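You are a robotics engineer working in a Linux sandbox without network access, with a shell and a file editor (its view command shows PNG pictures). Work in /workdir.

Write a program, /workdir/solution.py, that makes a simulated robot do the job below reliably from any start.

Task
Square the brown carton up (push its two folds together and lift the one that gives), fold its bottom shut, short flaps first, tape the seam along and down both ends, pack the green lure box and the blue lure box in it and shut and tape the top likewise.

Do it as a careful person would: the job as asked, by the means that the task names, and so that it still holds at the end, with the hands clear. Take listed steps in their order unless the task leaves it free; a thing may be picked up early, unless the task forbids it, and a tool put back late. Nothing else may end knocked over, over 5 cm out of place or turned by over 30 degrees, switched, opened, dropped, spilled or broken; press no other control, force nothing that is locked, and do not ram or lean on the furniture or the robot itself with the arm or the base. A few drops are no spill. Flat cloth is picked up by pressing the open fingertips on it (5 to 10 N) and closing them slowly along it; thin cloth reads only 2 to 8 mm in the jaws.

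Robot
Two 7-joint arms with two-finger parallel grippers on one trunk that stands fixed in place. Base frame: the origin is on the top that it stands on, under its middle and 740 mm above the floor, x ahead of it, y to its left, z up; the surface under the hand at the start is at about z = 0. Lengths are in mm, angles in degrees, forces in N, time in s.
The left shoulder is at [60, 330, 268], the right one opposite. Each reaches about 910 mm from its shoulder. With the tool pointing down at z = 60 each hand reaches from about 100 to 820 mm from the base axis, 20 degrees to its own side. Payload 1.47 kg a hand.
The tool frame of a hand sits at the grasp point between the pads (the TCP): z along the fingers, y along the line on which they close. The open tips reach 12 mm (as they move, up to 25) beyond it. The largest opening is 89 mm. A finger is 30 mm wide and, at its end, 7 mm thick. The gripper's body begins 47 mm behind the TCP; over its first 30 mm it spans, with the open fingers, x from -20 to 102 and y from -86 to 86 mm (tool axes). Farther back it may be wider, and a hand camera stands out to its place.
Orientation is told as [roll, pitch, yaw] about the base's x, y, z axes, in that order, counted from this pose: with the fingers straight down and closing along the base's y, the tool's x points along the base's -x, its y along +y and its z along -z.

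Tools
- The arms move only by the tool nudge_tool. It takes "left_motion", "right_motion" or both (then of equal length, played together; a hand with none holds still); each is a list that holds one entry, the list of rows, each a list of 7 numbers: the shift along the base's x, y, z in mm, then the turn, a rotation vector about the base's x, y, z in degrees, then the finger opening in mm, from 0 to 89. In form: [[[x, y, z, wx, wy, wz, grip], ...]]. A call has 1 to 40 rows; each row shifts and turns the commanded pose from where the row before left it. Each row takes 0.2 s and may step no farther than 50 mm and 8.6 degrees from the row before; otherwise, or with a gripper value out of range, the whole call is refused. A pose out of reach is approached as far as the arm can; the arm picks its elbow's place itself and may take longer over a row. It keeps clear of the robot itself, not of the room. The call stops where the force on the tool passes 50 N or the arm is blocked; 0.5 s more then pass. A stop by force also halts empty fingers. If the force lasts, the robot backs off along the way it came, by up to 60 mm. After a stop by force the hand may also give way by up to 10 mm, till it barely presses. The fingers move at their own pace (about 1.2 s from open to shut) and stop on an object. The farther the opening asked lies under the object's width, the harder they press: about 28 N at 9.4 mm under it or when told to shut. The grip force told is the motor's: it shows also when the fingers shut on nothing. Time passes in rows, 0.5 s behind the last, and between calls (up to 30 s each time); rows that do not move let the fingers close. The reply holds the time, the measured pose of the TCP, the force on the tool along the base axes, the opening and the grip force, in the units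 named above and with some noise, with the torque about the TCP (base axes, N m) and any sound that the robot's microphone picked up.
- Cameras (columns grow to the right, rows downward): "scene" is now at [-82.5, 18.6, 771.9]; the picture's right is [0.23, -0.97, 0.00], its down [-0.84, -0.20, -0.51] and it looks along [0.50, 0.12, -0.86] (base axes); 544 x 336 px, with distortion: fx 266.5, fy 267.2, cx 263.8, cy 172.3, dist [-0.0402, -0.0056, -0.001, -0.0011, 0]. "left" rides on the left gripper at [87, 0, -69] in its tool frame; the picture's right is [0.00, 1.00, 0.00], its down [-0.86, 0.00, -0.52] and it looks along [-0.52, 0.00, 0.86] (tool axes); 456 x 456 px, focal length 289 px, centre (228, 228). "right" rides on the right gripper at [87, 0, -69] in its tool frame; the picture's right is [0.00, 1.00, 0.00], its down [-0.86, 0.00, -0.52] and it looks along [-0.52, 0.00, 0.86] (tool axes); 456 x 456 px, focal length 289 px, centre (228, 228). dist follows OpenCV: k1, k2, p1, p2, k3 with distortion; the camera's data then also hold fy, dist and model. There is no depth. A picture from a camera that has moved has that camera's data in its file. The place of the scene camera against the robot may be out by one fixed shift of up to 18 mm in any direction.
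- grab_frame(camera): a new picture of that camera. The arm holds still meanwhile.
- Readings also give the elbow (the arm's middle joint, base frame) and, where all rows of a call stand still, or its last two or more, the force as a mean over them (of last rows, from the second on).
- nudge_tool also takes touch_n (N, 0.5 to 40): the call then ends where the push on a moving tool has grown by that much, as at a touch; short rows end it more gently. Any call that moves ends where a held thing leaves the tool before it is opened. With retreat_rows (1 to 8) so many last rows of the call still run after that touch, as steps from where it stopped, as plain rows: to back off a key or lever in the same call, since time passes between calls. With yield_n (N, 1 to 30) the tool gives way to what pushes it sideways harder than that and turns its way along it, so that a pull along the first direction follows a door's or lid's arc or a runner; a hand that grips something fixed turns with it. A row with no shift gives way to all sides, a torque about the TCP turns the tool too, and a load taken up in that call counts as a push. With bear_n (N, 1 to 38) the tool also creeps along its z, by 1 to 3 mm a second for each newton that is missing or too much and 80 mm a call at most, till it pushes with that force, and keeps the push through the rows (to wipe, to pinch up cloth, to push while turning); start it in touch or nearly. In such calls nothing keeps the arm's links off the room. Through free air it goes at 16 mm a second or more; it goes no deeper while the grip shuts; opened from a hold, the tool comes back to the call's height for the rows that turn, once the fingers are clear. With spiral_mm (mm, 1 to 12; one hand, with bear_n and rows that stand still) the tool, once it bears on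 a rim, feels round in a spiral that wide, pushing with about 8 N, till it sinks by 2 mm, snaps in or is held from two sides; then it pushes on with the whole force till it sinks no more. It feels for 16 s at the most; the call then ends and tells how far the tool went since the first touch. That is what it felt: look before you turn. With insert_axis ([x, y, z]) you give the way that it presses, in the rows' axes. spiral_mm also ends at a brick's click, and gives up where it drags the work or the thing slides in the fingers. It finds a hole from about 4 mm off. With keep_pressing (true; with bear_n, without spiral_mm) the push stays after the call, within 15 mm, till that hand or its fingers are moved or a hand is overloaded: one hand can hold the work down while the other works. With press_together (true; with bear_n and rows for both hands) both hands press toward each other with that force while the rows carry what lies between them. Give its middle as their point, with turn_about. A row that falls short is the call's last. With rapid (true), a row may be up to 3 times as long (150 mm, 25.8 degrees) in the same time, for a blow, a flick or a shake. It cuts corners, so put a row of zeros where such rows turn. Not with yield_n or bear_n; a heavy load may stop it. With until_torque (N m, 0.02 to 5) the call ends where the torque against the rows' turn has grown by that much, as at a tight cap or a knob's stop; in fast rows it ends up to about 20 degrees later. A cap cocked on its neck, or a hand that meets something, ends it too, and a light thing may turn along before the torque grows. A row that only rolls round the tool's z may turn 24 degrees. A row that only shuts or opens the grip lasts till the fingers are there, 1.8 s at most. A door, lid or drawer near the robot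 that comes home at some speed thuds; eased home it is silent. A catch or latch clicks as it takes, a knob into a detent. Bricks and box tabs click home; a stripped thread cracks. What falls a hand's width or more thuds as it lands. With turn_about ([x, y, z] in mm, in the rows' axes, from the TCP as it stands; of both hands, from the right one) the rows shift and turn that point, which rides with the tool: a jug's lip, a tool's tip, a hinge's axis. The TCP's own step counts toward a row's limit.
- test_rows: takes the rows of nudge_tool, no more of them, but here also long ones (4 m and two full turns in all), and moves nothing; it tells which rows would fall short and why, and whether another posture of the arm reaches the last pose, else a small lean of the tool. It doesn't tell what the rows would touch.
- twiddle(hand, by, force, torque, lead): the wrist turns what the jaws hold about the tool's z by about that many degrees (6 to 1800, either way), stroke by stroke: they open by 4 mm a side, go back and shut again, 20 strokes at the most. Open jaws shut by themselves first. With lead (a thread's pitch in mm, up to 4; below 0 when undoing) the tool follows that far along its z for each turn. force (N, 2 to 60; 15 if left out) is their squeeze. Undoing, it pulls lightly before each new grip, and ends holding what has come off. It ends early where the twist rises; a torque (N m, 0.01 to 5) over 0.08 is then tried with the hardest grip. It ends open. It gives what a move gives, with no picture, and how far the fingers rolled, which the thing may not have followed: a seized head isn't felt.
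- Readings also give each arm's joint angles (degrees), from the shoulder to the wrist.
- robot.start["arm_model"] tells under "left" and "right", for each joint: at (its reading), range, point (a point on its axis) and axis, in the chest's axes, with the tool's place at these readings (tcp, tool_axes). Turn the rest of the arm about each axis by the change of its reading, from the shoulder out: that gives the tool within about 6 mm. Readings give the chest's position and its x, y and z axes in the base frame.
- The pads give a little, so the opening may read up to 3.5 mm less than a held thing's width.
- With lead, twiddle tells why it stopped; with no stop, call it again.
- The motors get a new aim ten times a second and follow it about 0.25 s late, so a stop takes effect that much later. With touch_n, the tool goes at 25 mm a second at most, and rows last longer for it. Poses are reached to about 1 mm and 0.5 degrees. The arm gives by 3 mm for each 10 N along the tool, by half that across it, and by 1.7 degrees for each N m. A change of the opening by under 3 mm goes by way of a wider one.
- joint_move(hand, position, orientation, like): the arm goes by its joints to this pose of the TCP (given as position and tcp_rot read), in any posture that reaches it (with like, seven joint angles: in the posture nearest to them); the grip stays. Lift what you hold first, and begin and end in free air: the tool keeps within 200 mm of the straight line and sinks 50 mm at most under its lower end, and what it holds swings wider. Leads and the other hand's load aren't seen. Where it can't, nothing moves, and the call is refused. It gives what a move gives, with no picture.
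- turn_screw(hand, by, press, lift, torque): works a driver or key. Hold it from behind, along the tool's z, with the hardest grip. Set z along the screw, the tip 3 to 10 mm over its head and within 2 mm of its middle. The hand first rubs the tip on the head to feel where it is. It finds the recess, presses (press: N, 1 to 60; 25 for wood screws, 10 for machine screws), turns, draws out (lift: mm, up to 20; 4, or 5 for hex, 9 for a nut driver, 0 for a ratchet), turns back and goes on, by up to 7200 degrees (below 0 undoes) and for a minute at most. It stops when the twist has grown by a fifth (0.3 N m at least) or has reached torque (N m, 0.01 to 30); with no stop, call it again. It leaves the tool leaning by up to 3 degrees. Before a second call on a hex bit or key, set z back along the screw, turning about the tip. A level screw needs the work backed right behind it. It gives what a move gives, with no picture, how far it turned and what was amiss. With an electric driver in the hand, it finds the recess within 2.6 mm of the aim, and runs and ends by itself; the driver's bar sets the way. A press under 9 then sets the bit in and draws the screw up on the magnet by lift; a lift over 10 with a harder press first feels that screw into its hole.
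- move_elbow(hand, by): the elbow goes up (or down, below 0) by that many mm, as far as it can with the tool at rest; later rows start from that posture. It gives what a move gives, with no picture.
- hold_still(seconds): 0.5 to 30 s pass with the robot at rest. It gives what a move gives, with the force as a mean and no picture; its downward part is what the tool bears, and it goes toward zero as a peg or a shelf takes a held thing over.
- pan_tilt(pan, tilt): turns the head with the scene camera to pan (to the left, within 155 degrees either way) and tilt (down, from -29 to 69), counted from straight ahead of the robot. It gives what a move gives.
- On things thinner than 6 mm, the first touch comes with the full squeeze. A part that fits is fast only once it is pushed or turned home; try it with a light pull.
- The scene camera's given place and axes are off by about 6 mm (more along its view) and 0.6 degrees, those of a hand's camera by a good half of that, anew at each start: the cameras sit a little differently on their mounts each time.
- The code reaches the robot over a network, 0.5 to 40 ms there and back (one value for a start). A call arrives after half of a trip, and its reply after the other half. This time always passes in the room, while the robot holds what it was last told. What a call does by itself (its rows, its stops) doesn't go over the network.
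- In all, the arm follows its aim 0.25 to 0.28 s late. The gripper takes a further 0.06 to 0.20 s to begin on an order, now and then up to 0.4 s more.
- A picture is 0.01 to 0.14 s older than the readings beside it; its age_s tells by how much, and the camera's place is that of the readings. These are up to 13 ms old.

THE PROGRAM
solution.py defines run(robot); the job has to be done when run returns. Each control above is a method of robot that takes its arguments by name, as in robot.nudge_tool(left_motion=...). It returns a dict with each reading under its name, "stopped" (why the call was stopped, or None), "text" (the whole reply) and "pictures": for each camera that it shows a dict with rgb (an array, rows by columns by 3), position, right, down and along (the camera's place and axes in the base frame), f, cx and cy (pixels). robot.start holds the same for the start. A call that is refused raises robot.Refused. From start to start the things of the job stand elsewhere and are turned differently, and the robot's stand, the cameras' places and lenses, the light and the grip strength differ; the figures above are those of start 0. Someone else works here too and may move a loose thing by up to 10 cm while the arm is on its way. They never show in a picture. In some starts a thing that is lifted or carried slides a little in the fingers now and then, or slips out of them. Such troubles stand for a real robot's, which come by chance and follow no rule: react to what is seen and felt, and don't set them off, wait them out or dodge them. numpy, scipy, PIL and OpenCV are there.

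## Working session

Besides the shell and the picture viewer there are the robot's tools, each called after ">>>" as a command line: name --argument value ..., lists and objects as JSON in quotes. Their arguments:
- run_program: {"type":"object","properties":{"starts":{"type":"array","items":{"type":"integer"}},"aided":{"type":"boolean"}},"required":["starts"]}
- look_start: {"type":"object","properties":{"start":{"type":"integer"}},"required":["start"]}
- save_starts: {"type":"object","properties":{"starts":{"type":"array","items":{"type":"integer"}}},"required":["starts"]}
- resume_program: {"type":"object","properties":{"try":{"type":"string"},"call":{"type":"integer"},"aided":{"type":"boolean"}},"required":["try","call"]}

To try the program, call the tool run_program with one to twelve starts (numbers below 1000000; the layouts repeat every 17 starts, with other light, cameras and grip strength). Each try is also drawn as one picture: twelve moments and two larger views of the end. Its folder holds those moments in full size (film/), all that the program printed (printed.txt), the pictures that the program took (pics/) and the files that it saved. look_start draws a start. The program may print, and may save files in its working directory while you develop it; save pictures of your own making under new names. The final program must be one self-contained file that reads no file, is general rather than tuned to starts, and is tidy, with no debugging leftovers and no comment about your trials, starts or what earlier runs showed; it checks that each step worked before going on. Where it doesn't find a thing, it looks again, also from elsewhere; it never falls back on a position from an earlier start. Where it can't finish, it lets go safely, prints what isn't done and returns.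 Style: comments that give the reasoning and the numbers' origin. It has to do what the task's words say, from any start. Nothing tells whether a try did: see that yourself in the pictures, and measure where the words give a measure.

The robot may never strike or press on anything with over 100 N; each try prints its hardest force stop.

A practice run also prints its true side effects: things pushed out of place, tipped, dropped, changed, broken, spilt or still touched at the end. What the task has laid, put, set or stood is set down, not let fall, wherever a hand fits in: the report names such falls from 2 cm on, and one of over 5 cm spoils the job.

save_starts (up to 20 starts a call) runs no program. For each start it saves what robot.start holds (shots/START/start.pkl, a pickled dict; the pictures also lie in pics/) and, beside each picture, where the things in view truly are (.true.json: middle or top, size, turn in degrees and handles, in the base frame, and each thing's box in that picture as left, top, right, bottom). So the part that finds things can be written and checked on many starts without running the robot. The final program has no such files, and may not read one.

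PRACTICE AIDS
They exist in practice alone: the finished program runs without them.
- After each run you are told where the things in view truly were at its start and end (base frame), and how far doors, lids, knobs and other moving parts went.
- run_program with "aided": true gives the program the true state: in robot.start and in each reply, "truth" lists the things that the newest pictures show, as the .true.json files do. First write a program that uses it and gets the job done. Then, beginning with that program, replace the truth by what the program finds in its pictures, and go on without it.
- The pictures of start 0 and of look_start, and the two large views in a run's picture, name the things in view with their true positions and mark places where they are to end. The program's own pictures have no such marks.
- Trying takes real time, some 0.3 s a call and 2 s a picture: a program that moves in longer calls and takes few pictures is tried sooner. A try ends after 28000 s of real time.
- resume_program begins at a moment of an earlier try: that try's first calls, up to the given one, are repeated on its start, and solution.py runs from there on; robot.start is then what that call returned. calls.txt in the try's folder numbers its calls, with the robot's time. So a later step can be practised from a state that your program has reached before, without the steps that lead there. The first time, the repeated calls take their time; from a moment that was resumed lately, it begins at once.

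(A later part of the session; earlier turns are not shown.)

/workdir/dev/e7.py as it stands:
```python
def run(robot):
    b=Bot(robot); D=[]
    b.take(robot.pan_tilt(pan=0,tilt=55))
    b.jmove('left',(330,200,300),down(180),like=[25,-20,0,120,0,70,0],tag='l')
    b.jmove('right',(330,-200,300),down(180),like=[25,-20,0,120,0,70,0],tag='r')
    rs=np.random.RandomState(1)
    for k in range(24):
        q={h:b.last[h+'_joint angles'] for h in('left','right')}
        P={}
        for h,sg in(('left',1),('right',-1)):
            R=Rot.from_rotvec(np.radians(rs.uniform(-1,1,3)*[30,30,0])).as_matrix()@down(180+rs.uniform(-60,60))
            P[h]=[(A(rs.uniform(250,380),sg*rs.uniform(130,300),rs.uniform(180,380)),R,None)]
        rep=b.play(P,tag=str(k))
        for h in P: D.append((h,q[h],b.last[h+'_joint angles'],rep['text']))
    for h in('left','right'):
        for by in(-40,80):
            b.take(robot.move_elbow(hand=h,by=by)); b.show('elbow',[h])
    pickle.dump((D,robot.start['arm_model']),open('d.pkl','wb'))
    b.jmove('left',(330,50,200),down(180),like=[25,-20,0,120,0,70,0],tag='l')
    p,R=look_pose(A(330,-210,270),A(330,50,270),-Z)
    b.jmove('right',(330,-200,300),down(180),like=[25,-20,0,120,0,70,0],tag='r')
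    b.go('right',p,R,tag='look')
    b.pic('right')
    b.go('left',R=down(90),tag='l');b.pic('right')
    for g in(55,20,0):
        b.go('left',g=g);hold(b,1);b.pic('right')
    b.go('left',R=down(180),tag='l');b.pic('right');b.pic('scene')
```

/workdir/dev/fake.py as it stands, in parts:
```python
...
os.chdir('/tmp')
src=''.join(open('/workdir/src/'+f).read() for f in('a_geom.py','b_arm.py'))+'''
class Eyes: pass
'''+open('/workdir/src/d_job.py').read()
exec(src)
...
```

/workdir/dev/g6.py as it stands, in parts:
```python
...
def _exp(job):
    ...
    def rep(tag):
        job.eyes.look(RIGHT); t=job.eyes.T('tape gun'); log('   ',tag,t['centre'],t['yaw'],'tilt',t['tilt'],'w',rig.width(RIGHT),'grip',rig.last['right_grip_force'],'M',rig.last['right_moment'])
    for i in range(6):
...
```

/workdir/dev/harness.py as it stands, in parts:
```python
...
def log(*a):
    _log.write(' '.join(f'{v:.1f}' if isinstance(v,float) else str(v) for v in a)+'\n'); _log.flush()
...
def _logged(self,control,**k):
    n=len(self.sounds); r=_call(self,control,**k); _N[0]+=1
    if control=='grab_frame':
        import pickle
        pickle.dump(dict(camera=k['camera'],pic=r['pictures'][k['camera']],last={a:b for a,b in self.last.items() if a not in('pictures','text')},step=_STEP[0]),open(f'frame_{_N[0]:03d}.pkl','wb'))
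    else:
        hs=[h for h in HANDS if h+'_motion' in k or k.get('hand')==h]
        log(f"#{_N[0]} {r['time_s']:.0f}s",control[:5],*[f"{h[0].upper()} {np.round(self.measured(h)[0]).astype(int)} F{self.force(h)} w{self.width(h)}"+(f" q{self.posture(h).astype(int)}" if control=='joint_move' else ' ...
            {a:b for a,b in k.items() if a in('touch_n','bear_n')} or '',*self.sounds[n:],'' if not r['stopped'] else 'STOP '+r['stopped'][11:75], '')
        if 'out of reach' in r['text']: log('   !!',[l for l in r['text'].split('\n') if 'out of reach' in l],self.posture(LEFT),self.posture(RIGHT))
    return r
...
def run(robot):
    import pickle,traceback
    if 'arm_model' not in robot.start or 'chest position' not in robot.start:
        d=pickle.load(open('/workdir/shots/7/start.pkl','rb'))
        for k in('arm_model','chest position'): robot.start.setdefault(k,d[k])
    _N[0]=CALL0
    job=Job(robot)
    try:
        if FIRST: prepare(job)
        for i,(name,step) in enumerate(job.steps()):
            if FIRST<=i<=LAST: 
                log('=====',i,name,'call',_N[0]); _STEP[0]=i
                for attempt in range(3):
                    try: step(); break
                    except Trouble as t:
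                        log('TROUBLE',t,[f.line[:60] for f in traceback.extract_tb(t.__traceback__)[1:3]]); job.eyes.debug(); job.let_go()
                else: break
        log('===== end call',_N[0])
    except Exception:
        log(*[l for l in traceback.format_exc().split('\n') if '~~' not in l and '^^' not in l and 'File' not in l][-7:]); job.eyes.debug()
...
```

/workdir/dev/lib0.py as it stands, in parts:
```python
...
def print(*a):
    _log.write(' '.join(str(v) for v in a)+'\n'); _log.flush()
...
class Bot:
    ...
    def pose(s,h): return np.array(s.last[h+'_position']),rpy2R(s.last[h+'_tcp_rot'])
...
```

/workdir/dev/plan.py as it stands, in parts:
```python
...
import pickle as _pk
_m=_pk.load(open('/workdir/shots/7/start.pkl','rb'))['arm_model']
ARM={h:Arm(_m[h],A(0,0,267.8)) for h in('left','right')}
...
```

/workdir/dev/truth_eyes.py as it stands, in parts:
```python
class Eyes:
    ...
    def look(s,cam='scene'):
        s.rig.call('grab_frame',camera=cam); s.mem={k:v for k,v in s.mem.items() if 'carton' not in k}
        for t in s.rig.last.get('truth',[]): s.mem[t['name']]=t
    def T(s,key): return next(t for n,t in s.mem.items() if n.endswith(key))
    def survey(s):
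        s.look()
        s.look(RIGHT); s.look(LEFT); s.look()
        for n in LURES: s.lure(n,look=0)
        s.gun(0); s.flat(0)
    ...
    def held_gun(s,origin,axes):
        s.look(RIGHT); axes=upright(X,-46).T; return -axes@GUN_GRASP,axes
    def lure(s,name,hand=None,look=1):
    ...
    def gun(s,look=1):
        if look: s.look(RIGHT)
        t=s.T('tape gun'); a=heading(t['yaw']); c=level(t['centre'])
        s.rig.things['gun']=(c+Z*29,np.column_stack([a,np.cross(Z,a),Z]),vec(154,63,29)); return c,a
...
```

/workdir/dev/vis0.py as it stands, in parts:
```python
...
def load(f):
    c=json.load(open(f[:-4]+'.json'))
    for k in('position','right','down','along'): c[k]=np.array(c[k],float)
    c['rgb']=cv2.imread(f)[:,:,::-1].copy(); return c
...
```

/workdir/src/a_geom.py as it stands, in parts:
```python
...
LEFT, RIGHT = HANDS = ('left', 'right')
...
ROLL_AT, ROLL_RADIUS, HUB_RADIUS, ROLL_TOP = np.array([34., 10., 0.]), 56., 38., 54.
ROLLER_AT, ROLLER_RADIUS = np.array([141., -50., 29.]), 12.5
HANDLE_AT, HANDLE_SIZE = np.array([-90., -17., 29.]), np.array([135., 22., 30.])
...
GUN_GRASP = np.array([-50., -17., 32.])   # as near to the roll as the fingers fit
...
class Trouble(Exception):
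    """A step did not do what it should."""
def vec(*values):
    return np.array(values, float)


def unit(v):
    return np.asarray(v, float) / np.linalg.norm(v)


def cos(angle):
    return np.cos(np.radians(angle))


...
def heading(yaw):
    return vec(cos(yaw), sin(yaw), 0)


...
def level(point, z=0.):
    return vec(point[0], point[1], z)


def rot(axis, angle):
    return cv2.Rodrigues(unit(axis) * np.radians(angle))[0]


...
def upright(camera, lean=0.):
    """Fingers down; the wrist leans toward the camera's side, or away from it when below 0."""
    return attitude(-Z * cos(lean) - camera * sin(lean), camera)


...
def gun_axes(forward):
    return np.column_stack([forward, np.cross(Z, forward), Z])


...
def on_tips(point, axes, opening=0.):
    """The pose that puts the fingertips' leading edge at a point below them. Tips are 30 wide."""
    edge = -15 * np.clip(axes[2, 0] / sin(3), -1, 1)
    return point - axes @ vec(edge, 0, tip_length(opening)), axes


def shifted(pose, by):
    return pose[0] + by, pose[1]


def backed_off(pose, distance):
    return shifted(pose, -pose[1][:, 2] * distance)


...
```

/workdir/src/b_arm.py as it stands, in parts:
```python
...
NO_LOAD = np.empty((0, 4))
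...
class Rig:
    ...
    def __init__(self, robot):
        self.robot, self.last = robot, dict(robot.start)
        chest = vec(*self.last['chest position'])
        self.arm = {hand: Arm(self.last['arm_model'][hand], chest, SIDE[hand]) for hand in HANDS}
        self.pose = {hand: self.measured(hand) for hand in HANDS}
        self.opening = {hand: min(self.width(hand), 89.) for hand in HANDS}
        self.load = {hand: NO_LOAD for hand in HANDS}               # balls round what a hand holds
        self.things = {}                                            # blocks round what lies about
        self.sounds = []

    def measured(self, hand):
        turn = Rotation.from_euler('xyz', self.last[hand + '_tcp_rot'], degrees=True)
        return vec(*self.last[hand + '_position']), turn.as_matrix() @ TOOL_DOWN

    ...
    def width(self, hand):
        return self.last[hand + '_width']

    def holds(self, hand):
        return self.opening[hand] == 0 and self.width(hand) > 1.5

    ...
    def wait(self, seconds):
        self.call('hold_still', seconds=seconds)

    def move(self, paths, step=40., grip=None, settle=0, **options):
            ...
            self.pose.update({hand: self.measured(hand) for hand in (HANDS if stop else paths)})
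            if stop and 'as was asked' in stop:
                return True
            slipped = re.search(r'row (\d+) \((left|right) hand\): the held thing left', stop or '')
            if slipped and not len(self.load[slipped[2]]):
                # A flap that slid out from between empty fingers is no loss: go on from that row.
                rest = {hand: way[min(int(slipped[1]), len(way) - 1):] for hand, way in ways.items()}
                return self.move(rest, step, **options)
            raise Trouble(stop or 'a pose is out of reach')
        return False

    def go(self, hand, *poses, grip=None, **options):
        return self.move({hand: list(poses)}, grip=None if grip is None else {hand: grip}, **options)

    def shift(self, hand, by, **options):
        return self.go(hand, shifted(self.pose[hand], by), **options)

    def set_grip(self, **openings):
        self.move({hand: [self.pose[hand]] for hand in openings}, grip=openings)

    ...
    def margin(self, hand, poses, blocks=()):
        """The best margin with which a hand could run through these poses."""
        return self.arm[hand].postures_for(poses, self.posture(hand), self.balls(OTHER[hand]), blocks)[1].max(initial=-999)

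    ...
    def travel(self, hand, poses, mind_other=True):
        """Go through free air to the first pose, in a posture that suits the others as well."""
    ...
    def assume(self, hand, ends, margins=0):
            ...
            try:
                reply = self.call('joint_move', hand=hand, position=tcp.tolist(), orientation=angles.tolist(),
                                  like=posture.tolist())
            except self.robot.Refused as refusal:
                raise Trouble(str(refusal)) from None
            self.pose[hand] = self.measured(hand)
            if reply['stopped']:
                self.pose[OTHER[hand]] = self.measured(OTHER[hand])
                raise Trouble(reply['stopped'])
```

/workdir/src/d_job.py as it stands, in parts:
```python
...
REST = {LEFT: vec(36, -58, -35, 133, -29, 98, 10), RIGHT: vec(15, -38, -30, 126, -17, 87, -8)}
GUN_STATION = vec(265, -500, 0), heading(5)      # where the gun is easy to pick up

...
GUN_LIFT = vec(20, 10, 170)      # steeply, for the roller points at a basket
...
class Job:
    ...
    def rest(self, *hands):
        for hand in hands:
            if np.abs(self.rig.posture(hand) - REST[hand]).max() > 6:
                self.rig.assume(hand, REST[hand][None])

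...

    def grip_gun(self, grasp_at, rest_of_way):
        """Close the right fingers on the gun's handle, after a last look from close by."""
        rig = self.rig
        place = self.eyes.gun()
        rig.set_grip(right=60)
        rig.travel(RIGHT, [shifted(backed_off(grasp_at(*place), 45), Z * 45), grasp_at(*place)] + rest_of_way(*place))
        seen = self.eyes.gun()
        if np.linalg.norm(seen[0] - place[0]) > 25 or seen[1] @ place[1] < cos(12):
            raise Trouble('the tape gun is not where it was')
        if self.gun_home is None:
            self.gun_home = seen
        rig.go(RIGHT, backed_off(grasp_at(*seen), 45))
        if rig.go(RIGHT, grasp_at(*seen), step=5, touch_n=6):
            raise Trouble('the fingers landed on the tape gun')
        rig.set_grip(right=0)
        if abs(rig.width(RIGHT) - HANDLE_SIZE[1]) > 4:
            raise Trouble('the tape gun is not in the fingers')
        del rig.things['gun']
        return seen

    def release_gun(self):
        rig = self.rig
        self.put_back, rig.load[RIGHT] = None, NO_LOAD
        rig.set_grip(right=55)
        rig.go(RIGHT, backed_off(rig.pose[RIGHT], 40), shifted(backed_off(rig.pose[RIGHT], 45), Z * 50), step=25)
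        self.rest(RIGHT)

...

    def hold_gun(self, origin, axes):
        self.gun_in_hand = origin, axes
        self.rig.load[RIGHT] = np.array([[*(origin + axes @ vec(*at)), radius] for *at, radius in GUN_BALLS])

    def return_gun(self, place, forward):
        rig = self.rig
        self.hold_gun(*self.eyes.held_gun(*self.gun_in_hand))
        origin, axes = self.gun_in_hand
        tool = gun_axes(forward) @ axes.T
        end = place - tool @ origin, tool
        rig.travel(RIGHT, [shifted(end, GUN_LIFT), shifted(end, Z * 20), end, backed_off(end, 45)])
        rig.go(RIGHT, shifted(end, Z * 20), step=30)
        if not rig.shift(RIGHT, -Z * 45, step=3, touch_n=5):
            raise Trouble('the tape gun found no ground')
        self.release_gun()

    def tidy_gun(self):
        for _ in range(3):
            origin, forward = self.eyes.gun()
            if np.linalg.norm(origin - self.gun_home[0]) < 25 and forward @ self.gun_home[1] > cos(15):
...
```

```bash
cd /workdir/runs; for d in 060*; do echo $d; grep "^    \|TROU\|Trace\|thud" $d/log.txt | grep -v wait| cut -c1-150; done
```

```text
060_start24
    up [296.0, -495.0, 194.0] 17.0 tilt 6 w 21.9 grip 27.3 M [-0.18, 0.31, 0.0]
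    back [278.0, -505.0, 29.0] 17.0 tilt 0 w 55.0 grip 0.1 M [0.0, 0.03, 0.02]
    up [298.0, -495.0, 195.0] 17.0 tilt 5 w 22.1 grip 26.9 M [-0.17, 0.29, 0.01]
    back [279.0, -504.0, 29.0] 17.0 tilt 0 w 54.8 grip 0.0 M [0.01, -0.01, -0.01]
    up [298.0, -494.0, 194.0] 17.0 tilt 5 w 22.0 grip 27.6 M [-0.15, 0.3, 0.0]
    back [281.0, -503.0, 29.0] 17.0 tilt 0 w 55.0 grip 0.1 M [0.0, -0.04, 0.01]
    up [303.0, -493.0, 196.0] 17.0 tilt 4 w 22.1 grip 26.8 M [-0.15, 0.23, -0.02]
    back [284.0, -502.0, 29.0] 17.0 tilt 0 w 54.9 grip 0.1 M [0.0, -0.01, -0.01]
    up [304.0, -491.0, 196.0] 17.0 tilt 3 w 22.2 grip 27.0 M [-0.17, 0.34, -0.01]
    back [287.0, -502.0, 29.0] 17.0 tilt 0 w 54.7 grip 0.2 M [-0.03, -0.01, -0.02]
    up [307.0, -492.0, 194.0] 16.0 tilt 5 w 21.9 grip 27.1 M [-0.15, 0.25, 0.01]
    back [289.0, -502.0, 29.0] 16.0 tilt 0 w 54.7 grip 0.0 M [0.04, 0.0, 0.0]
060_start7
    up [299.0, -494.0, 196.0] 17.0 tilt 8 w 21.8 grip 24.1 M [-0.17, 0.27, 0.01]
    back [278.0, -504.0, 29.0] 17.0 tilt 0 w 55.0 grip 0.2 M [0.01, 0.0, 0.02]
    up [301.0, -493.0, 195.0] 16.0 tilt 7 w 21.9 grip 24.5 M [-0.16, 0.27, 0.0]
    back [278.0, -503.0, 29.0] 17.0 tilt 0 w 55.0 grip 0.0 M [0.0, -0.01, 0.02]
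    up [301.0, -491.0, 195.0] 17.0 tilt 8 w 22.0 grip 23.6 M [-0.18, 0.3, -0.02]
    back [280.0, -504.0, 29.0] 17.0 tilt 0 w 54.9 grip 0.0 M [0.01, 0.02, 0.0]
    up [301.0, -493.0, 192.0] 17.0 tilt 8 w 21.9 grip 23.6 M [-0.17, 0.28, -0.02]
    back [281.0, -503.0, 29.0] 17.0 tilt 0 w 54.6 grip 0.1 M [0.0, 0.02, 0.01]
    up [302.0, -493.0, 194.0] 17.0 tilt 8 w 22.0 grip 23.9 M [-0.18, 0.28, 0.01]
    back [284.0, -504.0, 29.0] 17.0 tilt 0 w 54.5 grip 0.1 M [-0.01, -0.01, 0.0]
    up [303.0, -495.0, 194.0] 17.0 tilt 7 w 22.0 grip 23.6 M [-0.14, 0.29, -0.02]
    back [285.0, -504.0, 29.0] 16.0 tilt 0 w 54.8 grip 0.0 M [0.02, -0.01, 0.02]
```

```bash
cd /workdir/dev; grep "joint R" ../runs/060_start7/log.txt | sed -n 3,5p | cut -c1-120; cat > g7.py <<'E'
def prepare(job): pass
def run(robot):
    import pickle
    d=pickle.load(open('/workdir/shots/7/start.pkl','rb'))
    for k in('arm_model','chest position'): robot.start.setdefault(k,d[k])
    job=Job(robot); rig=job.rig; rig.opening[RIGHT]=0
    def rep(tag):
        job.eyes.look(RIGHT); t=job.eyes.T('tape gun'); log('   ',tag,t['centre'],t['yaw'],'tilt',t['tilt'],'w',rig.width(RIGHT),'grip',rig.last['right_grip_force'],'M',rig.last['right_moment'])
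    rep('start')
    for i in range(6):
        try: rig.shift(RIGHT,GUN_LIFT/6,step=30)
        except Trouble as t: log('TROUBLE',t)
        rep('up')
    rig.wait(2); rep('end')
E
./b 0 0 0 g7.py
```

```text
#22 22s joint R [ 252 -526  202] F[-0.6  0.2 -3.7] w21.8 q[ -72  -40   -7  164   44   68 -116]   
#27 33s joint R [ 252 -340  152] F[ 0.7 -0.5  0.6] w55.0 q[-30 -33 -19 166  28  77 -39]   
#28 35s joint R [ 344 -478  345] F[-0.5  0.7  0. ] w55.0 q[ 15 -37 -30 125 -16  87  -8]   
ok
```

>>> resume_program --try "058_start7" --call 113 --aided true

```text
start 7: the program ran to its end; ended at 267 s after 16 calls; force stops 0; side effects: none; picture: runs/061_start7/film.png
truly, at the start (base frame, mm): green lure box middle [192.0, 120.0, 16.0], turned 162.0 degrees; brown carton inside top [113.0, -149.0, 79.0], turned -72.0 degrees; blue lure box middle [249.0, 267.0, 16.0], turned 92.0 degrees; carton leaflet middle [596.0, -173.0, 133.0], turned -96.0 degrees; brown carton back top flap middle [272.0, -254.0, 11.0], turned to 0.0 degrees (shut 90.0, open 0.0); yellow wiping cloth middle [581.0, 176.0, 22.0]; brown carton back wall middle [195.0, -280.0, 11.0], turned to 178.0 degrees (shut 90.0, open 0.0); brown carton front top flap middle [225.0, -112.0, 2.0], turned to 0.0 degrees (shut 90.0, open 0.0); brown carton left top flap middle [210.0, -80.0, 8.0], turned to 0.0 degrees (shut 90.0, open 0.0); red sock middle [437.0, 363.0, 22.0]; red tape gun middle [275.0, -505.0, 29.0], turned 17.0 degrees; washing basket middle [622.0, 264.0, 25.0], turned -90.0 degrees; brown carton back bottom flap middle [118.0, -305.0, 11.0], turned to 0.0 degrees (shut 90.0, open 0.0); brown carton left wall middle [137.0, -104.0, 8.0], turned to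 2.0 degrees (shut 90.0, open 0.0); blue wiping cloth middle [623.0, 319.0, 21.0]
truly, at the end (base frame, mm): brown carton middle [225.0, -34.0, 119.0], turned -90.0 degrees; green lure box middle [100.0, 120.0, 16.0], turned 180.0 degrees; brown carton inside top [302.0, -34.0, 156.0], turned -90.0 degrees; blue lure box middle [249.0, 267.0, 16.0], turned 92.0 degrees; red tape gun middle [293.0, -537.0, 29.0], turned 35.0 degrees; red sock middle [421.0, -670.0, 24.0]; red sock middle [437.0, 363.0, 22.0]; teal t-shirt middle [626.0, -579.0, 39.0]; shirt basket middle [622.0, -576.0, 35.0], turned -90.0 degrees; brown carton right bottom flap middle [302.0, -109.0, 160.0], turned to 87.0 degrees (shut 90.0, open 0.0); brown carton left bottom flap middle [302.0, 38.0, 160.0], turned to 86.9 degrees (shut 90.0, open 0.0)
truly, parts that move: brown carton back top flap turns from 90 (shut) to 0 (open) degrees: 0 at the start, 0 to 1.9 on the way, 1 at the end; brown carton back wall turns from 90 (shut) to 0 (open) degrees: 178 at the start, 49.4 to 178 on the way, 90.9 at the end; brown carton front top flap turns from 90 (shut) to 0 (open) degrees: 0 at the start, 0 to 1 on the way, 0.7 at the end; brown carton left top flap turns from 90 (shut) to 0 (open) degrees: 0 at the start, 0 to 0.4 on the way, 0.3 at the end; brown carton back bottom flap turns from 90 (shut) to 0 (open) degrees: 0 at the start, 0 to 73.9 on the way, 40.6 at the end; brown carton left wall turns from 90 (shut) to 0 (open) degrees: 2 at the start, 2 to 130.6 on the way, 89.1 at the end; brown carton left bottom flap turns from 90 (shut) to 0 (open) degrees: 0 at the start, -5.9 to 145.1 on the way, 86.9 at the end; brown carton front bottom flap turns from 90 (shut) to 0 (open) degrees: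 0 at the start, 0 to 71.5 on the way, 39 at the end
```

```bash
cd /workdir/dev; W=170 ./pr
```

```text
/workdir/runs/061_start7
    start [275.0, -504.0, 29.0] 17.0 tilt 0 w 21.9 grip 23.9 M [0.03, -0.06, 0.03]
#2 259s nudge R [ 234 -534   61] F[ 0.7 -0.4 -4. ] w21.9   
    up [277.0, -503.0, 53.0] 17.0 tilt 5 w 21.9 grip 23.9 M [-0.16, 0.29, 0.01]
#4 260s nudge R [ 240 -532   90] F[-0.4  0.1 -4.3] w21.9   
    up [283.0, -501.0, 80.0] 17.0 tilt 8 w 21.9 grip 23.9 M [-0.18, 0.26, -0.01]
#6 261s nudge R [ 243 -532  119] F[-0.2 -0.2 -0.1] w20.6   
    up [287.0, -532.0, 32.0] 35.0 tilt 5 w 20.6 grip 0.8 M [0.02, 0.0, 0.01]
#8 262s nudge R [ 246 -528  146] F[ 0.1 -0.8 -0.2] w0.0  STOP row 1 (right hand): the held thing left the tool; the commanded  
#9 263s nudge R [ 247 -529  147] F[-0.1  0.6  0.2] w0.0   
    up [293.0, -537.0, 29.0] 35.0 tilt 0 w 0.0 grip 19.1 M [0.03, 0.0, 0.0]
#11 264s nudge R [ 251 -528  173] F[0.  0.3 0.3] w0.0   
    up [293.0, -537.0, 29.0] 35.0 tilt 0 w 0.0 grip 19.1 M [0.0, 0.02, -0.02]
#13 264s nudge R [ 254 -526  203] F[ 0.1  0.2 -0.2] w0.0   
    up [293.0, -537.0, 29.0] 35.0 tilt 0 w 0.0 grip 19.8 M [0.01, 0.03, 0.0]
#15 267s hold_   
    end [293.0, -537.0, 29.0] 35.0 tilt 0 w 0.0 grip 18.9 M [0.01, 0.01, -0.01]
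```

```bash
cd /workdir/runs/061_start7; ls film pics | tr '\n' ' '; python3 - <<'E'
import pickle,glob,numpy as np,cv2
ims=[]
for f in sorted(glob.glob('frame_*.pkl'))[:6]:
    d=pickle.load(open(f,'rb'))
    print(f,d['pic']['age_s'],d['last']['time_s'],d['last']['right_joint angles'],d['last']['right_tcp_rot'])
    ims.append(d['pic']['rgb'][:,:,::-1])
cv2.imwrite('/workdir/v/a.png',np.clip(np.vstack([np.hstack(ims[:3]),np.hstack(ims[3:])])*1.5,0,255).astype(np.uint8))
E
cat printed.txt | tail
```

```text
film: 00_0s.png 01_19s.png 02_32s.png 03_52s.png 04_64s.png 05_80s.png 06_116s.png 07_142s.png 08_160s.png 09_211s.png 10_238s.png 11_267s.png  pics: 141_right.json 141_right.png 143_right.json 143_right.png 145_right.json 145_right.png 147_right.json 147_right.png 150_right.json 150_right.png 152_right.json 152_right.png 154_right.json 154_right.png 157_right.json 157_right.png frame_001.pkl 0.119 258.5 [-69.0, -5.0, -4.4, 166.2, 68.8, 43.2, -152.5] [0.4, 40.1, -162.7]
frame_003.pkl 0.112 259.4 [-69.6, -13.9, -4.3, 168.3, 61.3, 45.2, -143.3] [0.6, 39.6, -162.5]
frame_005.pkl 0.108 260.3 [-70.4, -21.6, -3.7, 168.9, 55.3, 49.0, -134.6] [0.3, 39.7, -162.7]
frame_007.pkl 0.111 261.1 [-73.5, -28.6, -1.4, 168.5, 51.0, 54.3, -128.1] [0.4, 39.8, -162.7]
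frame_010.pkl 0.093 262.9 [-73.9, -35.0, -1.3, 168.1, 47.9, 58.8, -122.2] [0.7, 40.2, -162.7]
frame_012.pkl 0.097 263.7 [-74.1, -39.5, -1.1, 166.4, 45.4, 63.0, -117.1] [0.8, 40.1, -162.7]
```

View /workdir/v/a.png

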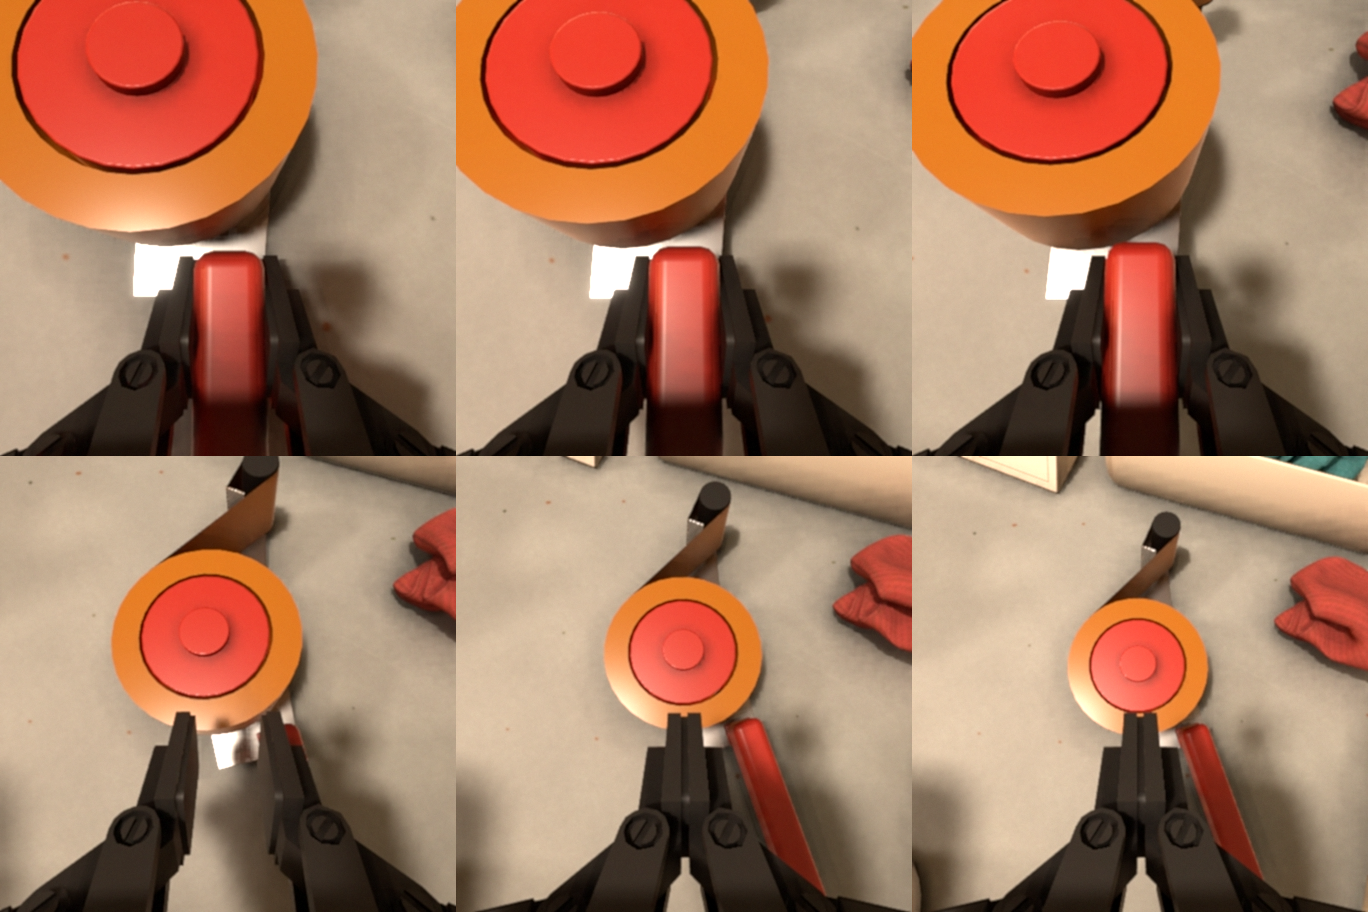

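```bash
cd /workdir/dev; cat > g8.py <<'E'
def prepare(job): pass
def _exp(job):
    rig=job.rig; job.survey()
    def rep(tag):
        job.eyes.look(RIGHT); t=job.eyes.T('tape gun'); log('   ',tag,t['centre'],t['yaw'],'tilt',t['tilt'],'w',rig.width(RIGHT),'grip',rig.last['right_grip_force'],'M',rig.last['right_moment'])
    o,f=job.eyes.gun()
    def at(o,f,z=54): return on_tips(o+gun_axes(f)@ROLL_AT+Z*z,upright(f),40)
    rig.set_grip(right=40)
    g1=vec(265,-500,0),heading(40); g2=vec(265,-480,0),heading(0)
    rig.travel(RIGHT,[shifted(at(o,f),Z*60),at(o,f),at(*g1),at(*g2)])
    rig.go(RIGHT,at(o,f,64)); rig.go(RIGHT,at(o,f,48),step=2,touch_n=3); rep('touch')
    rig.shift(RIGHT,Z*1); rig.set_grip(right=0); rep('shut')
    z=rig.pose[RIGHT][0][2]
    for g in(g1,g2):
        p=at(*g); rig.go(RIGHT,(level(p[0],z),p[1]),step=10); rep('tow')
    rig.shift(RIGHT,Z*20,step=5); rep('lift')
    rig.shift(RIGHT,-Z*19,step=5); rig.set_grip(right=40); rig.shift(RIGHT,Z*50); rep('off')
Job.steps=lambda s:[('exp',lambda:_exp(s))]
E
./b 0 0 0 g8.py
```

```text
ok
```

>>> run_program --starts '[3]' --aided true

```text
start 3: the program ran to its end; ended at 28 s after 26 calls; force stops 0; side effects: none; picture: runs/062_start3/film.png
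truly, at the start (base frame, mm): green lure box middle [201.0, 44.0, 16.0], turned -157.0 degrees; brown carton inside top [87.0, -140.0, 79.0], turned -102.0 degrees; blue lure box middle [188.0, 212.0, 16.0], turned 109.0 degrees; carton leaflet middle [550.0, -220.0, 133.0], turned -93.0 degrees; red tape gun middle [239.0, -555.0, 29.0], turned 17.0 degrees; brown carton back top flap middle [172.0, -312.0, 11.0], turned to 0.0 degrees (shut 90.0, open 0.0); yellow wiping cloth middle [581.0, 126.0, 22.0]; brown carton front top flap middle [203.0, -165.0, 2.0], turned to 0.0 degrees (shut 90.0, open 0.0); red sock middle [437.0, 313.0, 22.0]; brown carton left top flap middle [206.0, -130.0, 8.0], turned to 0.0 degrees (shut 90.0, open 0.0); brown carton back wall middle [92.0, -295.0, 11.0], turned to 178.0 degrees (shut 90.0, open 0.0); washing basket middle [622.0, 214.0, 25.0], turned -90.0 degrees; teal t-shirt middle [626.0, -629.0, 39.0]; shirt basket middle [622.0, -626.0, 35.0], turned -90.0 degrees; blue wiping cloth middle [623.0, 269.0, 21.0]
truly, at the end (base frame, mm): green lure box middle [201.0, 44.0, 16.0], turned -157.0 degrees; brown carton inside top [87.0, -140.0, 79.0], turned -102.0 degrees; blue lure box middle [188.0, 212.0, 16.0], turned 109.0 degrees; red tape gun middle [265.0, -480.0, 29.0], turned -1.0 degrees; brown carton right top flap middle [160.0, -345.0, 4.0], turned to -0.0 degrees (shut 90.0, open 0.0); brown carton back top flap middle [172.0, -312.0, 11.0], turned to 0.0 degrees (shut 90.0, open 0.0); brown carton back wall middle [92.0, -295.0, 11.0], turned to 178.0 degrees (shut 90.0, open 0.0); red sock middle [421.0, -720.0, 24.0]; brown carton front top flap middle [203.0, -165.0, 2.0], turned to 0.0 degrees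 (shut 90.0, open 0.0); carton leaflet middle [550.0, -220.0, 133.0], turned -93.0 degrees; red sock middle [437.0, 313.0, 22.0]; brown carton back bottom flap middle [12.0, -278.0, 11.0], turned to 0.0 degrees (shut 90.0, open 0.0); brown carton left top flap middle [206.0, -130.0, 8.0], turned to 0.0 degrees (shut 90.0, open 0.0); shirt basket middle [622.0, -626.0, 35.0], turned -90.0 degrees; teal t-shirt middle [626.0, -629.0, 39.0]; brown carton left wall middle [130.0, -114.0, 8.0], turned to 2.0 degrees (shut 90.0, open 0.0)
truly, parts that move: brown carton back top flap turns from 90 (shut) to 0 (open) degrees: 0 at the start, 0 to 0 on the way, 0 at the end; brown carton front top flap turns from 90 (shut) to 0 (open) degrees: 0 at the start, 0 to 0 on the way, 0 at the end; brown carton left top flap turns from 90 (shut) to 0 (open) degrees: 0 at the start, 0 to 0 on the way, 0 at the end; brown carton back wall turns from 90 (shut) to 0 (open) degrees: 178 at the start, 178 to 178 on the way, 178 at the end; brown carton back bottom flap turns from 90 (shut) to 0 (open) degrees: 0 at the start, 0 to 0 on the way, 0 at the end; brown carton left wall turns from 90 (shut) to 0 (open) degrees: 2 at the start, 2 to 2 on the way, 2 at the end; brown carton right top flap turns from 90 (shut) to 0 (open) degrees: -0 at the start, -0 to -0 on the way, -0 at the end; brown carton right wall turns from 90 (shut) to 0 (open) degrees: 2 at the start, 2 to 2 on the way, 2 at the end
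```

```bash
cd /workdir/dev; W=150 ./pr | tail -32
```

```text
/workdir/runs/062_start3
===== 0 exp call 0
#1 1s pan_t   
#2 5s joint L [301 445 330] F[0.2 0.6 0.6] w88.6 q[ 32 -56 -34 133 -27  96   7]   
#3 8s joint R [ 344 -478  345] F[0.  0.  0.4] w88.8 q[ 14 -37 -29 126 -16  86  -8]   
#9 10s nudge R [ 344 -478  344] F[-0.3 -0.8  0.6] w40.5   
#10 12s joint R [ 268 -535  137] F[-0.8 -0.9 -0.5] w40.5 q[ 14 -50 -57 155 -45  65 -24]   
#11 13s nudge R [ 269 -535   89] F[ 0.6 -0.2  0.1] w40.5   
#12 15s nudge R [ 269 -536   78] F[ 0.  -0.6  1. ] w40.5 {'touch_n': 3} STOP row 7 (right hand): the force on the tool changed by as much as  
    touch [239.0, -555.0, 29.0] 17.0 tilt 0 w 40.5 grip 0.2 M [0.03, -0.03, 0.04]
#14 16s nudge R [ 269 -536   79] F[0.1 0.6 0.8] w40.5   
#15 17s nudge R [ 269 -536   79] F[-1.1  0.6  0.2] w28.2   
    shut [239.0, -555.0, 29.0] 17.0 tilt 0 w 28.2 grip 27.8 M [0.0, 0.01, -0.02]
#17 20s nudge R [ 285 -471   80] F[-1.6  0.3 -1.1] w28.2   
    tow [264.0, -501.0, 30.0] 39.0 tilt 0 w 28.2 grip 27.7 M [0.07, -0.01, -0.02]
#19 22s nudge R [ 299 -470   80] F[ 0.2  0.1 -0.7] w28.2   
    tow [264.0, -480.0, 30.0] -1.0 tilt 0 w 28.2 grip 27.6 M [0.04, -0.04, 0.01]
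#21 24s nudge R [ 299 -471   99] F[ 0.4  0.5 -4.2] w28.2   
    lift [264.0, -480.0, 49.0] -1.0 tilt 0 w 28.2 grip 28.1 M [0.05, -0.05, 0.0]
#23 25s nudge R [ 299 -470   80] F[ 0.3 -0.1 -5.1] w28.2   
#24 27s nudge R [ 299 -470   80] F[ 0.1  0.3 -0.3] w40.5   
#25 28s nudge R [ 299 -469  130] F[ 0.6  1.  -0.6] w40.5   
    off [265.0, -480.0, 29.0] -1.0 tilt 0 w 40.5 grip 0.0 M [-0.04, 0.03, 0.0]
===== end call 26
```

```bash
cd /workdir/src; python3 - <<'E'
import re
s=open('a_geom.py').read()
s=s.replace("ROLLER_AT, ROLLER_RADIUS =","KNOB_RADIUS = 14.                         # it stands 4 mm proud of the hub, over the centre of mass\nROLLER_AT, ROLLER_RADIUS =")
open('a_geom.py','w').write(s)
s=open('d_job.py').read()
a=s.index("    def grip_gun("); b=s.index("    def hold_gun(")
s=s[:a]+'''    def reach_gun(self, way_for, opening):
        """Hover at the first of the poses that way_for gives for the gun's place, and look again from there."""
        rig = self.rig
        place = self.eyes.gun()
        rig.set_grip(right=opening)
        rig.travel(RIGHT, way_for(*place))
        seen = self.eyes.gun()
        if np.linalg.norm(seen[0] - place[0]) > 25 or seen[1] @ place[1] < cos(12):
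            raise Trouble('the tape gun is not where it was')
        if self.gun_home is None:
            self.gun_home = seen
        return seen

    def slide_gun(self, goal):
        """Draw the gun over the bench by its knob, which the fingers can pinch from any side."""
        rig = self.rig

        def way_for(origin, forward, turn):
            start, end = (on_tips(at + gun_axes(to) @ ROLL_AT + Z * ROLL_TOP, upright(rot(Z, turn) @ to), 40)
                          for at, to in ((origin, forward), goal))
            return [shifted(start, Z * 70), start, end, shifted(end, Z * 50)]

        place = self.eyes.gun()
        turn = max(range(-150, 181, 30), key=lambda turn: min(rig.margin(RIGHT, way_for(*place, turn)), 30) - abs(turn) / 30)
        _, start, end, _ = way_for(*self.reach_gun(lambda *place: way_for(*place, turn), 50), turn)
        rig.go(RIGHT, shifted(start, Z * 14))
        if not rig.go(RIGHT, shifted(start, -Z * 8), step=2, touch_n=3):
            raise Trouble('the fingers did not meet the tape gun')
        rig.shift(RIGHT, Z * 1.5)       # the tips reach farther as they shut
        rig.set_grip(right=0)
        if abs(rig.width(RIGHT) - 2 * KNOB_RADIUS) > 5:
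            raise Trouble('the knob of the tape gun is not in the fingers')
        rig.go(RIGHT, (level(end[0], rig.pose[RIGHT][0][2]), end[1]), step=10)
        rig.set_grip(right=50)
        rig.shift(RIGHT, Z * 70)
        self.rest(RIGHT)

    def take_gun(self):
        """The fingers slant by 40 degrees along the handle, so that the wrist is above the gun while taping."""
        rig = self.rig

        def way_for(origin, forward):
            grasp = origin + gun_axes(forward) @ GUN_GRASP, upright(forward, -40)
            return [shifted(backed_off(grasp, 45), Z * 45), backed_off(grasp, 45), grasp, shifted(grasp, GUN_LIFT)]

        origin, forward = self.eyes.gun()
        if rig.margin(RIGHT, way_for(origin, forward)) < 12 or origin[0] > 300:
            self.slide_gun(GUN_STATION)
        place = self.reach_gun(way_for, 60)
        _, before, grasp, lifted = way_for(*place)
        rig.go(RIGHT, before)
        if rig.go(RIGHT, grasp, step=5, touch_n=6):
            raise Trouble('the fingers landed on the tape gun')
        rig.set_grip(right=0)
        if abs(rig.width(RIGHT) - HANDLE_SIZE[1]) > 4:
            raise Trouble('the tape gun is not in the fingers')
        del rig.things['gun']
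        axes = upright(X, -40).T
        self.hold_gun(-axes @ GUN_GRASP, axes)
        self.put_back = lambda: rig.holds(RIGHT) and self.return_gun(*place)
        rig.go(RIGHT, lifted, step=25, settle=4)
        self.hold_gun(*self.eyes.held_gun(*self.gun_in_hand))      # its weight turns it in the fingers

'''+s[b:]
s=s.replace('''            raise Trouble('the tape gun found no ground')
        self.release_gun()
''','''            raise Trouble('the tape gun found no ground')
        self.put_back, rig.load[RIGHT] = None, NO_LOAD
        rig.set_grip(right=55)
        rig.go(RIGHT, backed_off(rig.pose[RIGHT], 40), shifted(backed_off(rig.pose[RIGHT], 45), Z * 50), step=25)
        self.rest(RIGHT)
''')
s=s.replace("GUN_STATION = vec(265, -500, 0), heading(5) ","GUN_STATION = vec(275, -505, 0), heading(8) ")
open('d_job.py','w').write(s)
s=open('b_arm.py').read()
s=s.replace('''            raise Trouble(stop or 'a pose is out of reach')
        return False
''','''            raise Trouble(stop or 'a pose is out of reach')
        self.check_loads()
        return False

    def check_loads(self):
        for hand in HANDS:
            if len(self.load[hand]) and not self.holds(hand):
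                raise Trouble(f'what the {hand} hand held has slipped out')
''')
s=s.replace('''                raise Trouble(reply['stopped'])
''','''                raise Trouble(reply['stopped'])
            self.check_loads()
''')
open('b_arm.py','w').write(s)
E
cd ../dev; sed -i 's/for attempt in range(3):/for attempt in range(5):/' harness.py
python3 - <<'E'
s=open('harness.py').read()
s=s.replace('''w{self.width(h)}"+''','''w{self.width(h)}"+(f" g{self.last[h+'_grip_force']:.0f}" if self.opening[h]==0 else '')+''')
open('harness.py','w').write(s)
s=open('truth_eyes.py').read()
s=s.replace("s.look(RIGHT); axes=upright(X,-46).T; return -axes@GUN_GRASP,axes","""s.look(RIGHT); t=s.T('tape gun'); tcp,R=s.rig.measured(RIGHT); c=R.T@(vec(*t['centre'])-tcp)
        if 'handles' not in t: log('  no handle',t); return origin,axes
        h=R.T@(vec(*t['handles'][0])-tcp); a=unit((c-h)*vec(1,0,1)); b=upright(X,-40).T[:,1]; A=np.column_stack([a,b,np.cross(a,b)])
        o=c-A@vec(0,0,29); log('  held beta',np.degrees(np.arctan2(a[2],a[0])),'grasp',-A.T@o); return o,A""")
open('truth_eyes.py','w').write(s)
E
grep -n "held_gun\|def gun\|def lure\|class " fake.py | head; ./ff; ./b 0 99 0
```

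```text
5:class Eyes: pass
9:class Fake:
10:    class Refused(Exception): pass
52:class FE:
61:    def lure(s,n,hand=None):
66:    def held_gun(s,o,a): axes=upright(X,-46).T; return -axes@GUN_GRASP,axes
67:    def gun(s):
3 2 slide the carton into place {'arms': (0, "assume:reply = self.call('joint_move', hand=hand, positio")} 
3 9 tape the bottom  !! the knob of the tape gun is not in the fingers @ ('fold the long bottom flaps', self.fold_long_flaps), ('tape / self.take_gun() / self.slide_gun(GUN_STATION)
10 9 tape the bottom  !! the knob of the tape gun is not in the fingers @ ('fold the long bottom flaps', self.fold_long_flaps), ('tape / self.take_gun() / self.slide_gun(GUN_STATION)
14 9 tape the bottom  !! the knob of the tape gun is not in the fingers @ ('fold the long bottom flaps', self.fold_long_flaps), ('tape / self.take_gun() / self.slide_gun(GUN_STATION)
15 9 tape the bottom  !! the knob of the tape gun is not in the fingers @ ('fold the long bottom flaps', self.fold_long_flaps), ('tape / self.take_gun() / self.slide_gun(GUN_STATION)
ok
```

```bash
cd /workdir/dev; cat fake.py
```

```text
"""kinematic dry run of the whole job"""
import sys,pickle,json,time,numpy as np,os
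os.chdir('/tmp')
src=''.join(open('/workdir/src/'+f).read() for f in('a_geom.py','b_arm.py'))+'''
class Eyes: pass
'''+open('/workdir/src/d_job.py').read()
exec(src)
np.set_printoptions(precision=0,suppress=True,linewidth=200)
class Fake:
    class Refused(Exception): pass
    def __init__(s,n):
        s.start=pickle.load(open(f'/workdir/shots/{n}/start.pkl','rb')); s.st=dict(s.start); s.worst={}; s.t=0
        s.q={h:vec(*s.st[h+'_joint angles']) for h in HANDS}; s.g={h:89 for h in HANDS}
    def rep(s,stop=None,text=''):
        for h in HANDS:
            p,R=[v[0] for v in s.rig.arm[h].forward(s.q[h][None])[:2]]
            s.st[h+'_position']=p; s.st[h+'_tcp_rot']=Rotation.from_matrix(R@TOOL_DOWN.T).as_euler('xyz',degrees=True); s.st[h+'_joint angles']=s.q[h]
            s.st[h+'_width']=s.g[h] if s.g[h]>0 else s.held; s.st[h+'_wrist_force']=vec(0,14*SIDE[h],0)
        s.st['stopped']=stop; s.st['text']=text; return dict(s.st)
    def note(s,k,v):
        f=sys._getframe()
        while f and (f.f_code.co_name in('note','check','nudge_tool','joint_move','call','move','go','shift','travel','set_grip','rest','<lambda>')): f=f.f_back
        if v<s.worst.get(k,(999,))[0]: s.worst[k]=(round(v),f.f_code.co_name+':'+src.split('\n')[f.f_lineno-1].strip()[:50])
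    def check(s):
        B={h:s.rig.arm[h].balls(s.q[h][None],s.rig.load[h]) for h in HANDS}
        a,b=B[LEFT],B[RIGHT]
        s.note('arms',(np.linalg.norm(a[0][0][:,None]-b[0][0],axis=2)-a[1][:,None]-b[1]).min())
        for h in HANDS:
            arm=s.rig.arm[h]; s.note('room',arm.clearance(s.q[h][None],ROOM)[0]); s.note('limit',np.minimum(s.q[h]-arm.low,arm.high-s.q[h]).min())
    def nudge_tool(s,**k):
        hs=[h for h in HANDS if h+'_motion' in k]; P={h:s.rig.pose[h] for h in hs}; rows={h:k[h+'_motion'][0] for h in hs}; n=len(rows[hs[0]]); assert n<=40
        touch='touch_n' in k and k['touch_n']!=6 and not(k['touch_n']==5 and len(hs)==2)
        if touch: n=max(1,int(n*.55)) if n<35 else 5
        for i in range(n):
            for h in hs:
                r=np.array(rows[h][i]); assert np.linalg.norm(r[:3])<=50 and np.linalg.norm(r[3:6])<=8.6 and 0<=r[6]<=89,r
                P[h]=(P[h][0]+r[:3],cv2.Rodrigues(np.radians(r[3:6]))[0]@P[h][1]); s.g[h]=r[6]
                q,e=s.rig.arm[h].solve(P[h],s.q[h][None],8); s.note('jump',40-np.abs(q[0]-s.q[h]).max()); s.q[h]=q[0]
                if e[0]>2: return s.rep(None,'out of reach')
            s.check(); s.t+=.2
        s.t+=.5
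        return s.rep('as was asked' if touch else None)
    def joint_move(s,hand,position,orientation,like):
        q0=s.q[hand]
        for t in np.linspace(0,1,12): s.q[hand]=q0+(np.array(like)-q0)*t; s.check()
        s.t+=4
        if VERB: print('     jm',hand,np.array(position),np.array(like))
        return s.rep()
    def test_rows(s,**k): return {'text':'every row is in reach'}
    def hold_still(s,seconds): s.t+=seconds; return s.rep()
    def pan_tilt(s,**k): return s.rep()
class FE:
    def __init__(s,rig,n):
        s.rig=rig; T=json.load(open(f'/workdir/shots/{n}/pics/000_scene.true.json'))['things']; s.T={t['name']:t for t in T}
        t=s.T['brown carton inside']; s.u=heading(t['yaw']+180); v=np.cross(s.u,Z)
        s.f=level(t['top'])+v*41+s.u*110
    def survey(s):
        for n in LURES:
            t=s.T[n+' lure box']; s.rig.things[n]=lure_block(t['centre'],heading(t['yaw']))
        s.gun(); s.flat()
    def lure(s,n,hand=None):
        if n not in s.rig.things: s.rig.things[n]=lure_block(*s.parked)
        b=s.rig.things[n]; s.rig.robot.held=50; return b[0],b[1][:,0]
    def picture(s,h): pass
    def calibrate(s,v): pass
    def held_gun(s,o,a): axes=upright(X,-46).T; return -axes@GUN_GRASP,axes
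    def gun(s):
        t=s.T.get('red tape gun',{'yaw':0,'centre':[220,-520,0]}); a=heading(t['yaw']); c=level(t['centre']); c,a=getattr(s,'g',(c,a)); s.rig.things['gun']=(c+Z*29,np.column_stack([a,np.cross(Z,a),Z]),vec(154,63,29)); return c,a
    def flat(s):
        if s.rig.robot.dragged: s.f,s.u=SQUARING_FOLD,Y
        s.rig.things['carton']=flat_block(s.f,s.u); return s.f,s.u
    def lying(s):
        s.flat()
        if s.step<5: return s.f,s.u,2
        b=flat_block(s.f,s.u); s.rig.things['carton']=(b[0]+Z*55,b[1],b[2]+Z*55); return s.f,s.u,50
    def end_walls(s): return vec(252,70,0),vec(335,-138,0)
    def standing(s,w,skewed=False):
        c=Carton(WORK_PLACE,Y,w) if s.step!=6 or hasattr(s,'sq') else Carton(vec(293,-34,0),heading(112),w,22); s.sq=1
        s.rig.things['carton']=c.block(w+HALF_OPEN); return c
    def debug(s): pass
def why(rig,hand,poses,other):
    arm=rig.arm[hand]; st,m=arm.postures_for(poses,rig.posture(hand),other)
    print('   why',hand,len(st),np.sort(m)[::-1][:5])
    path=[poses[0]]+[p for a,b in zip(poses,poses[1:]) for p in blend(a,b,steps_between(a,b,35,10))]
    for k in np.argsort(-m)[:3]:
        q=st[k][None]; W={}
        for i,p in enumerate(path):
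            b=q; q,e=arm.solve(p,q,4); mid,rad=arm.balls(q)
            d={'lim':3*np.minimum(q-arm.low,arm.high-q).min(),'jump':110-2.5*np.abs(q-b).max(),'err':999 if e[0]<2 else -999,'ped':arm.clearance(q,ROOM[:1])[0]}
            for j,bl in enumerate(ROOM): d[f'R{j}']=(block_distance(mid[0],bl)-rad).min()
            if other is not None: d['other']=(np.linalg.norm(mid[0][:,None]-other[0],axis=2)-rad[:,None]-other[1]).min()
            for a,v in d.items():
                if v<25 and v<W.get(a,(999,))[0]: W[a]=(round(v),i,p[0],q[0])
        print('     ',st[k],W)
_tr=Rig.travel
def travel(self,hand,poses,mind_other=True):
    if WHY and self.arm[hand].postures_for(poses,self.posture(hand),self.balls(OTHER[hand]) if mind_other else None)[1].max(initial=-999)<10: why(self,hand,poses,self.balls(OTHER[hand]) if mind_other else None)
    _tr(self,hand,poses,mind_other)
Rig.travel=travel
WHY='-w' in sys.argv
Rig.press=lambda self,*a,**k:0
VERB='-v' in sys.argv
_n=Fake.nudge_tool
def nudge_tool(s,**k):
    if 'bear_n' in k: s.dragged=True
    return _n(s,**k)
Fake.nudge_tool=nudge_tool
def go(n,only=None):
    r=Fake(n); r.dragged=False; job=Job.__new__(Job); job.rig=r.rig=Rig(r); job.eyes=FE(job.rig,n); job.gun_home=job.put_back=None
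    def pp(*a): job.eyes.parked=Job.parking_place(job,*a); return job.eyes.parked
    def sg(goal): Job.slide_gun(job,goal); job.eyes.g=goal; print(n,'   slid gun')
    job.parking_place=pp; job.slide_gun=sg
    for i,(name,step) in enumerate(job.steps()):
        if only and i not in only: continue
        r.worst={}; job.eyes.step=i; r.held={9:22,14:22,15:22}.get(i,3.6); t0=time.time()
        try: step(); err=''
        except Trouble as e:
            import traceback; err='!! '+str(e)+' @ '+' / '.join(src.split('\n')[f.lineno-1].strip()[:60] for f in traceback.extract_tb(e.__traceback__)[1:-1] if f.filename=='<string>')
        bad={k:v for k,v in r.worst.items() if v[0]<{'limit':4,'jump':15}.get(k,8)}
        if VERB or err or bad: print(n,i,name,f'sim {r.t:.0f} cpu {time.time()-t0:.1f}',{k:v[0] for k,v in r.worst.items()},bad or '',err)
        if err: break
if __name__=='__main__':
    only=[int(x) for x in os.environ['ONLY'].split(',')] if 'ONLY' in os.environ else None
    for n in [int(a) for a in sys.argv[1:] if a[0]!='-']: go(n,only)
```

```bash
cd /workdir/dev; sed -i 's/def sg(goal): Job.slide_gun(job,goal); job.eyes.g=goal;/def sg(goal): r.held=28; Job.slide_gun(job,goal); r.held=22; job.eyes.g=goal;/' fake.py; python3 fake.py 3 10 14 15 | sed 's/ sim [0-9]* cpu [0-9.]* {[^}]*}//' | grep -v "'arms'" | cut -c1-200
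```

```text
3    slid gun
3    slid gun
10    slid gun
10    slid gun
14    slid gun
14    slid gun
15    slid gun
15    slid gun
```

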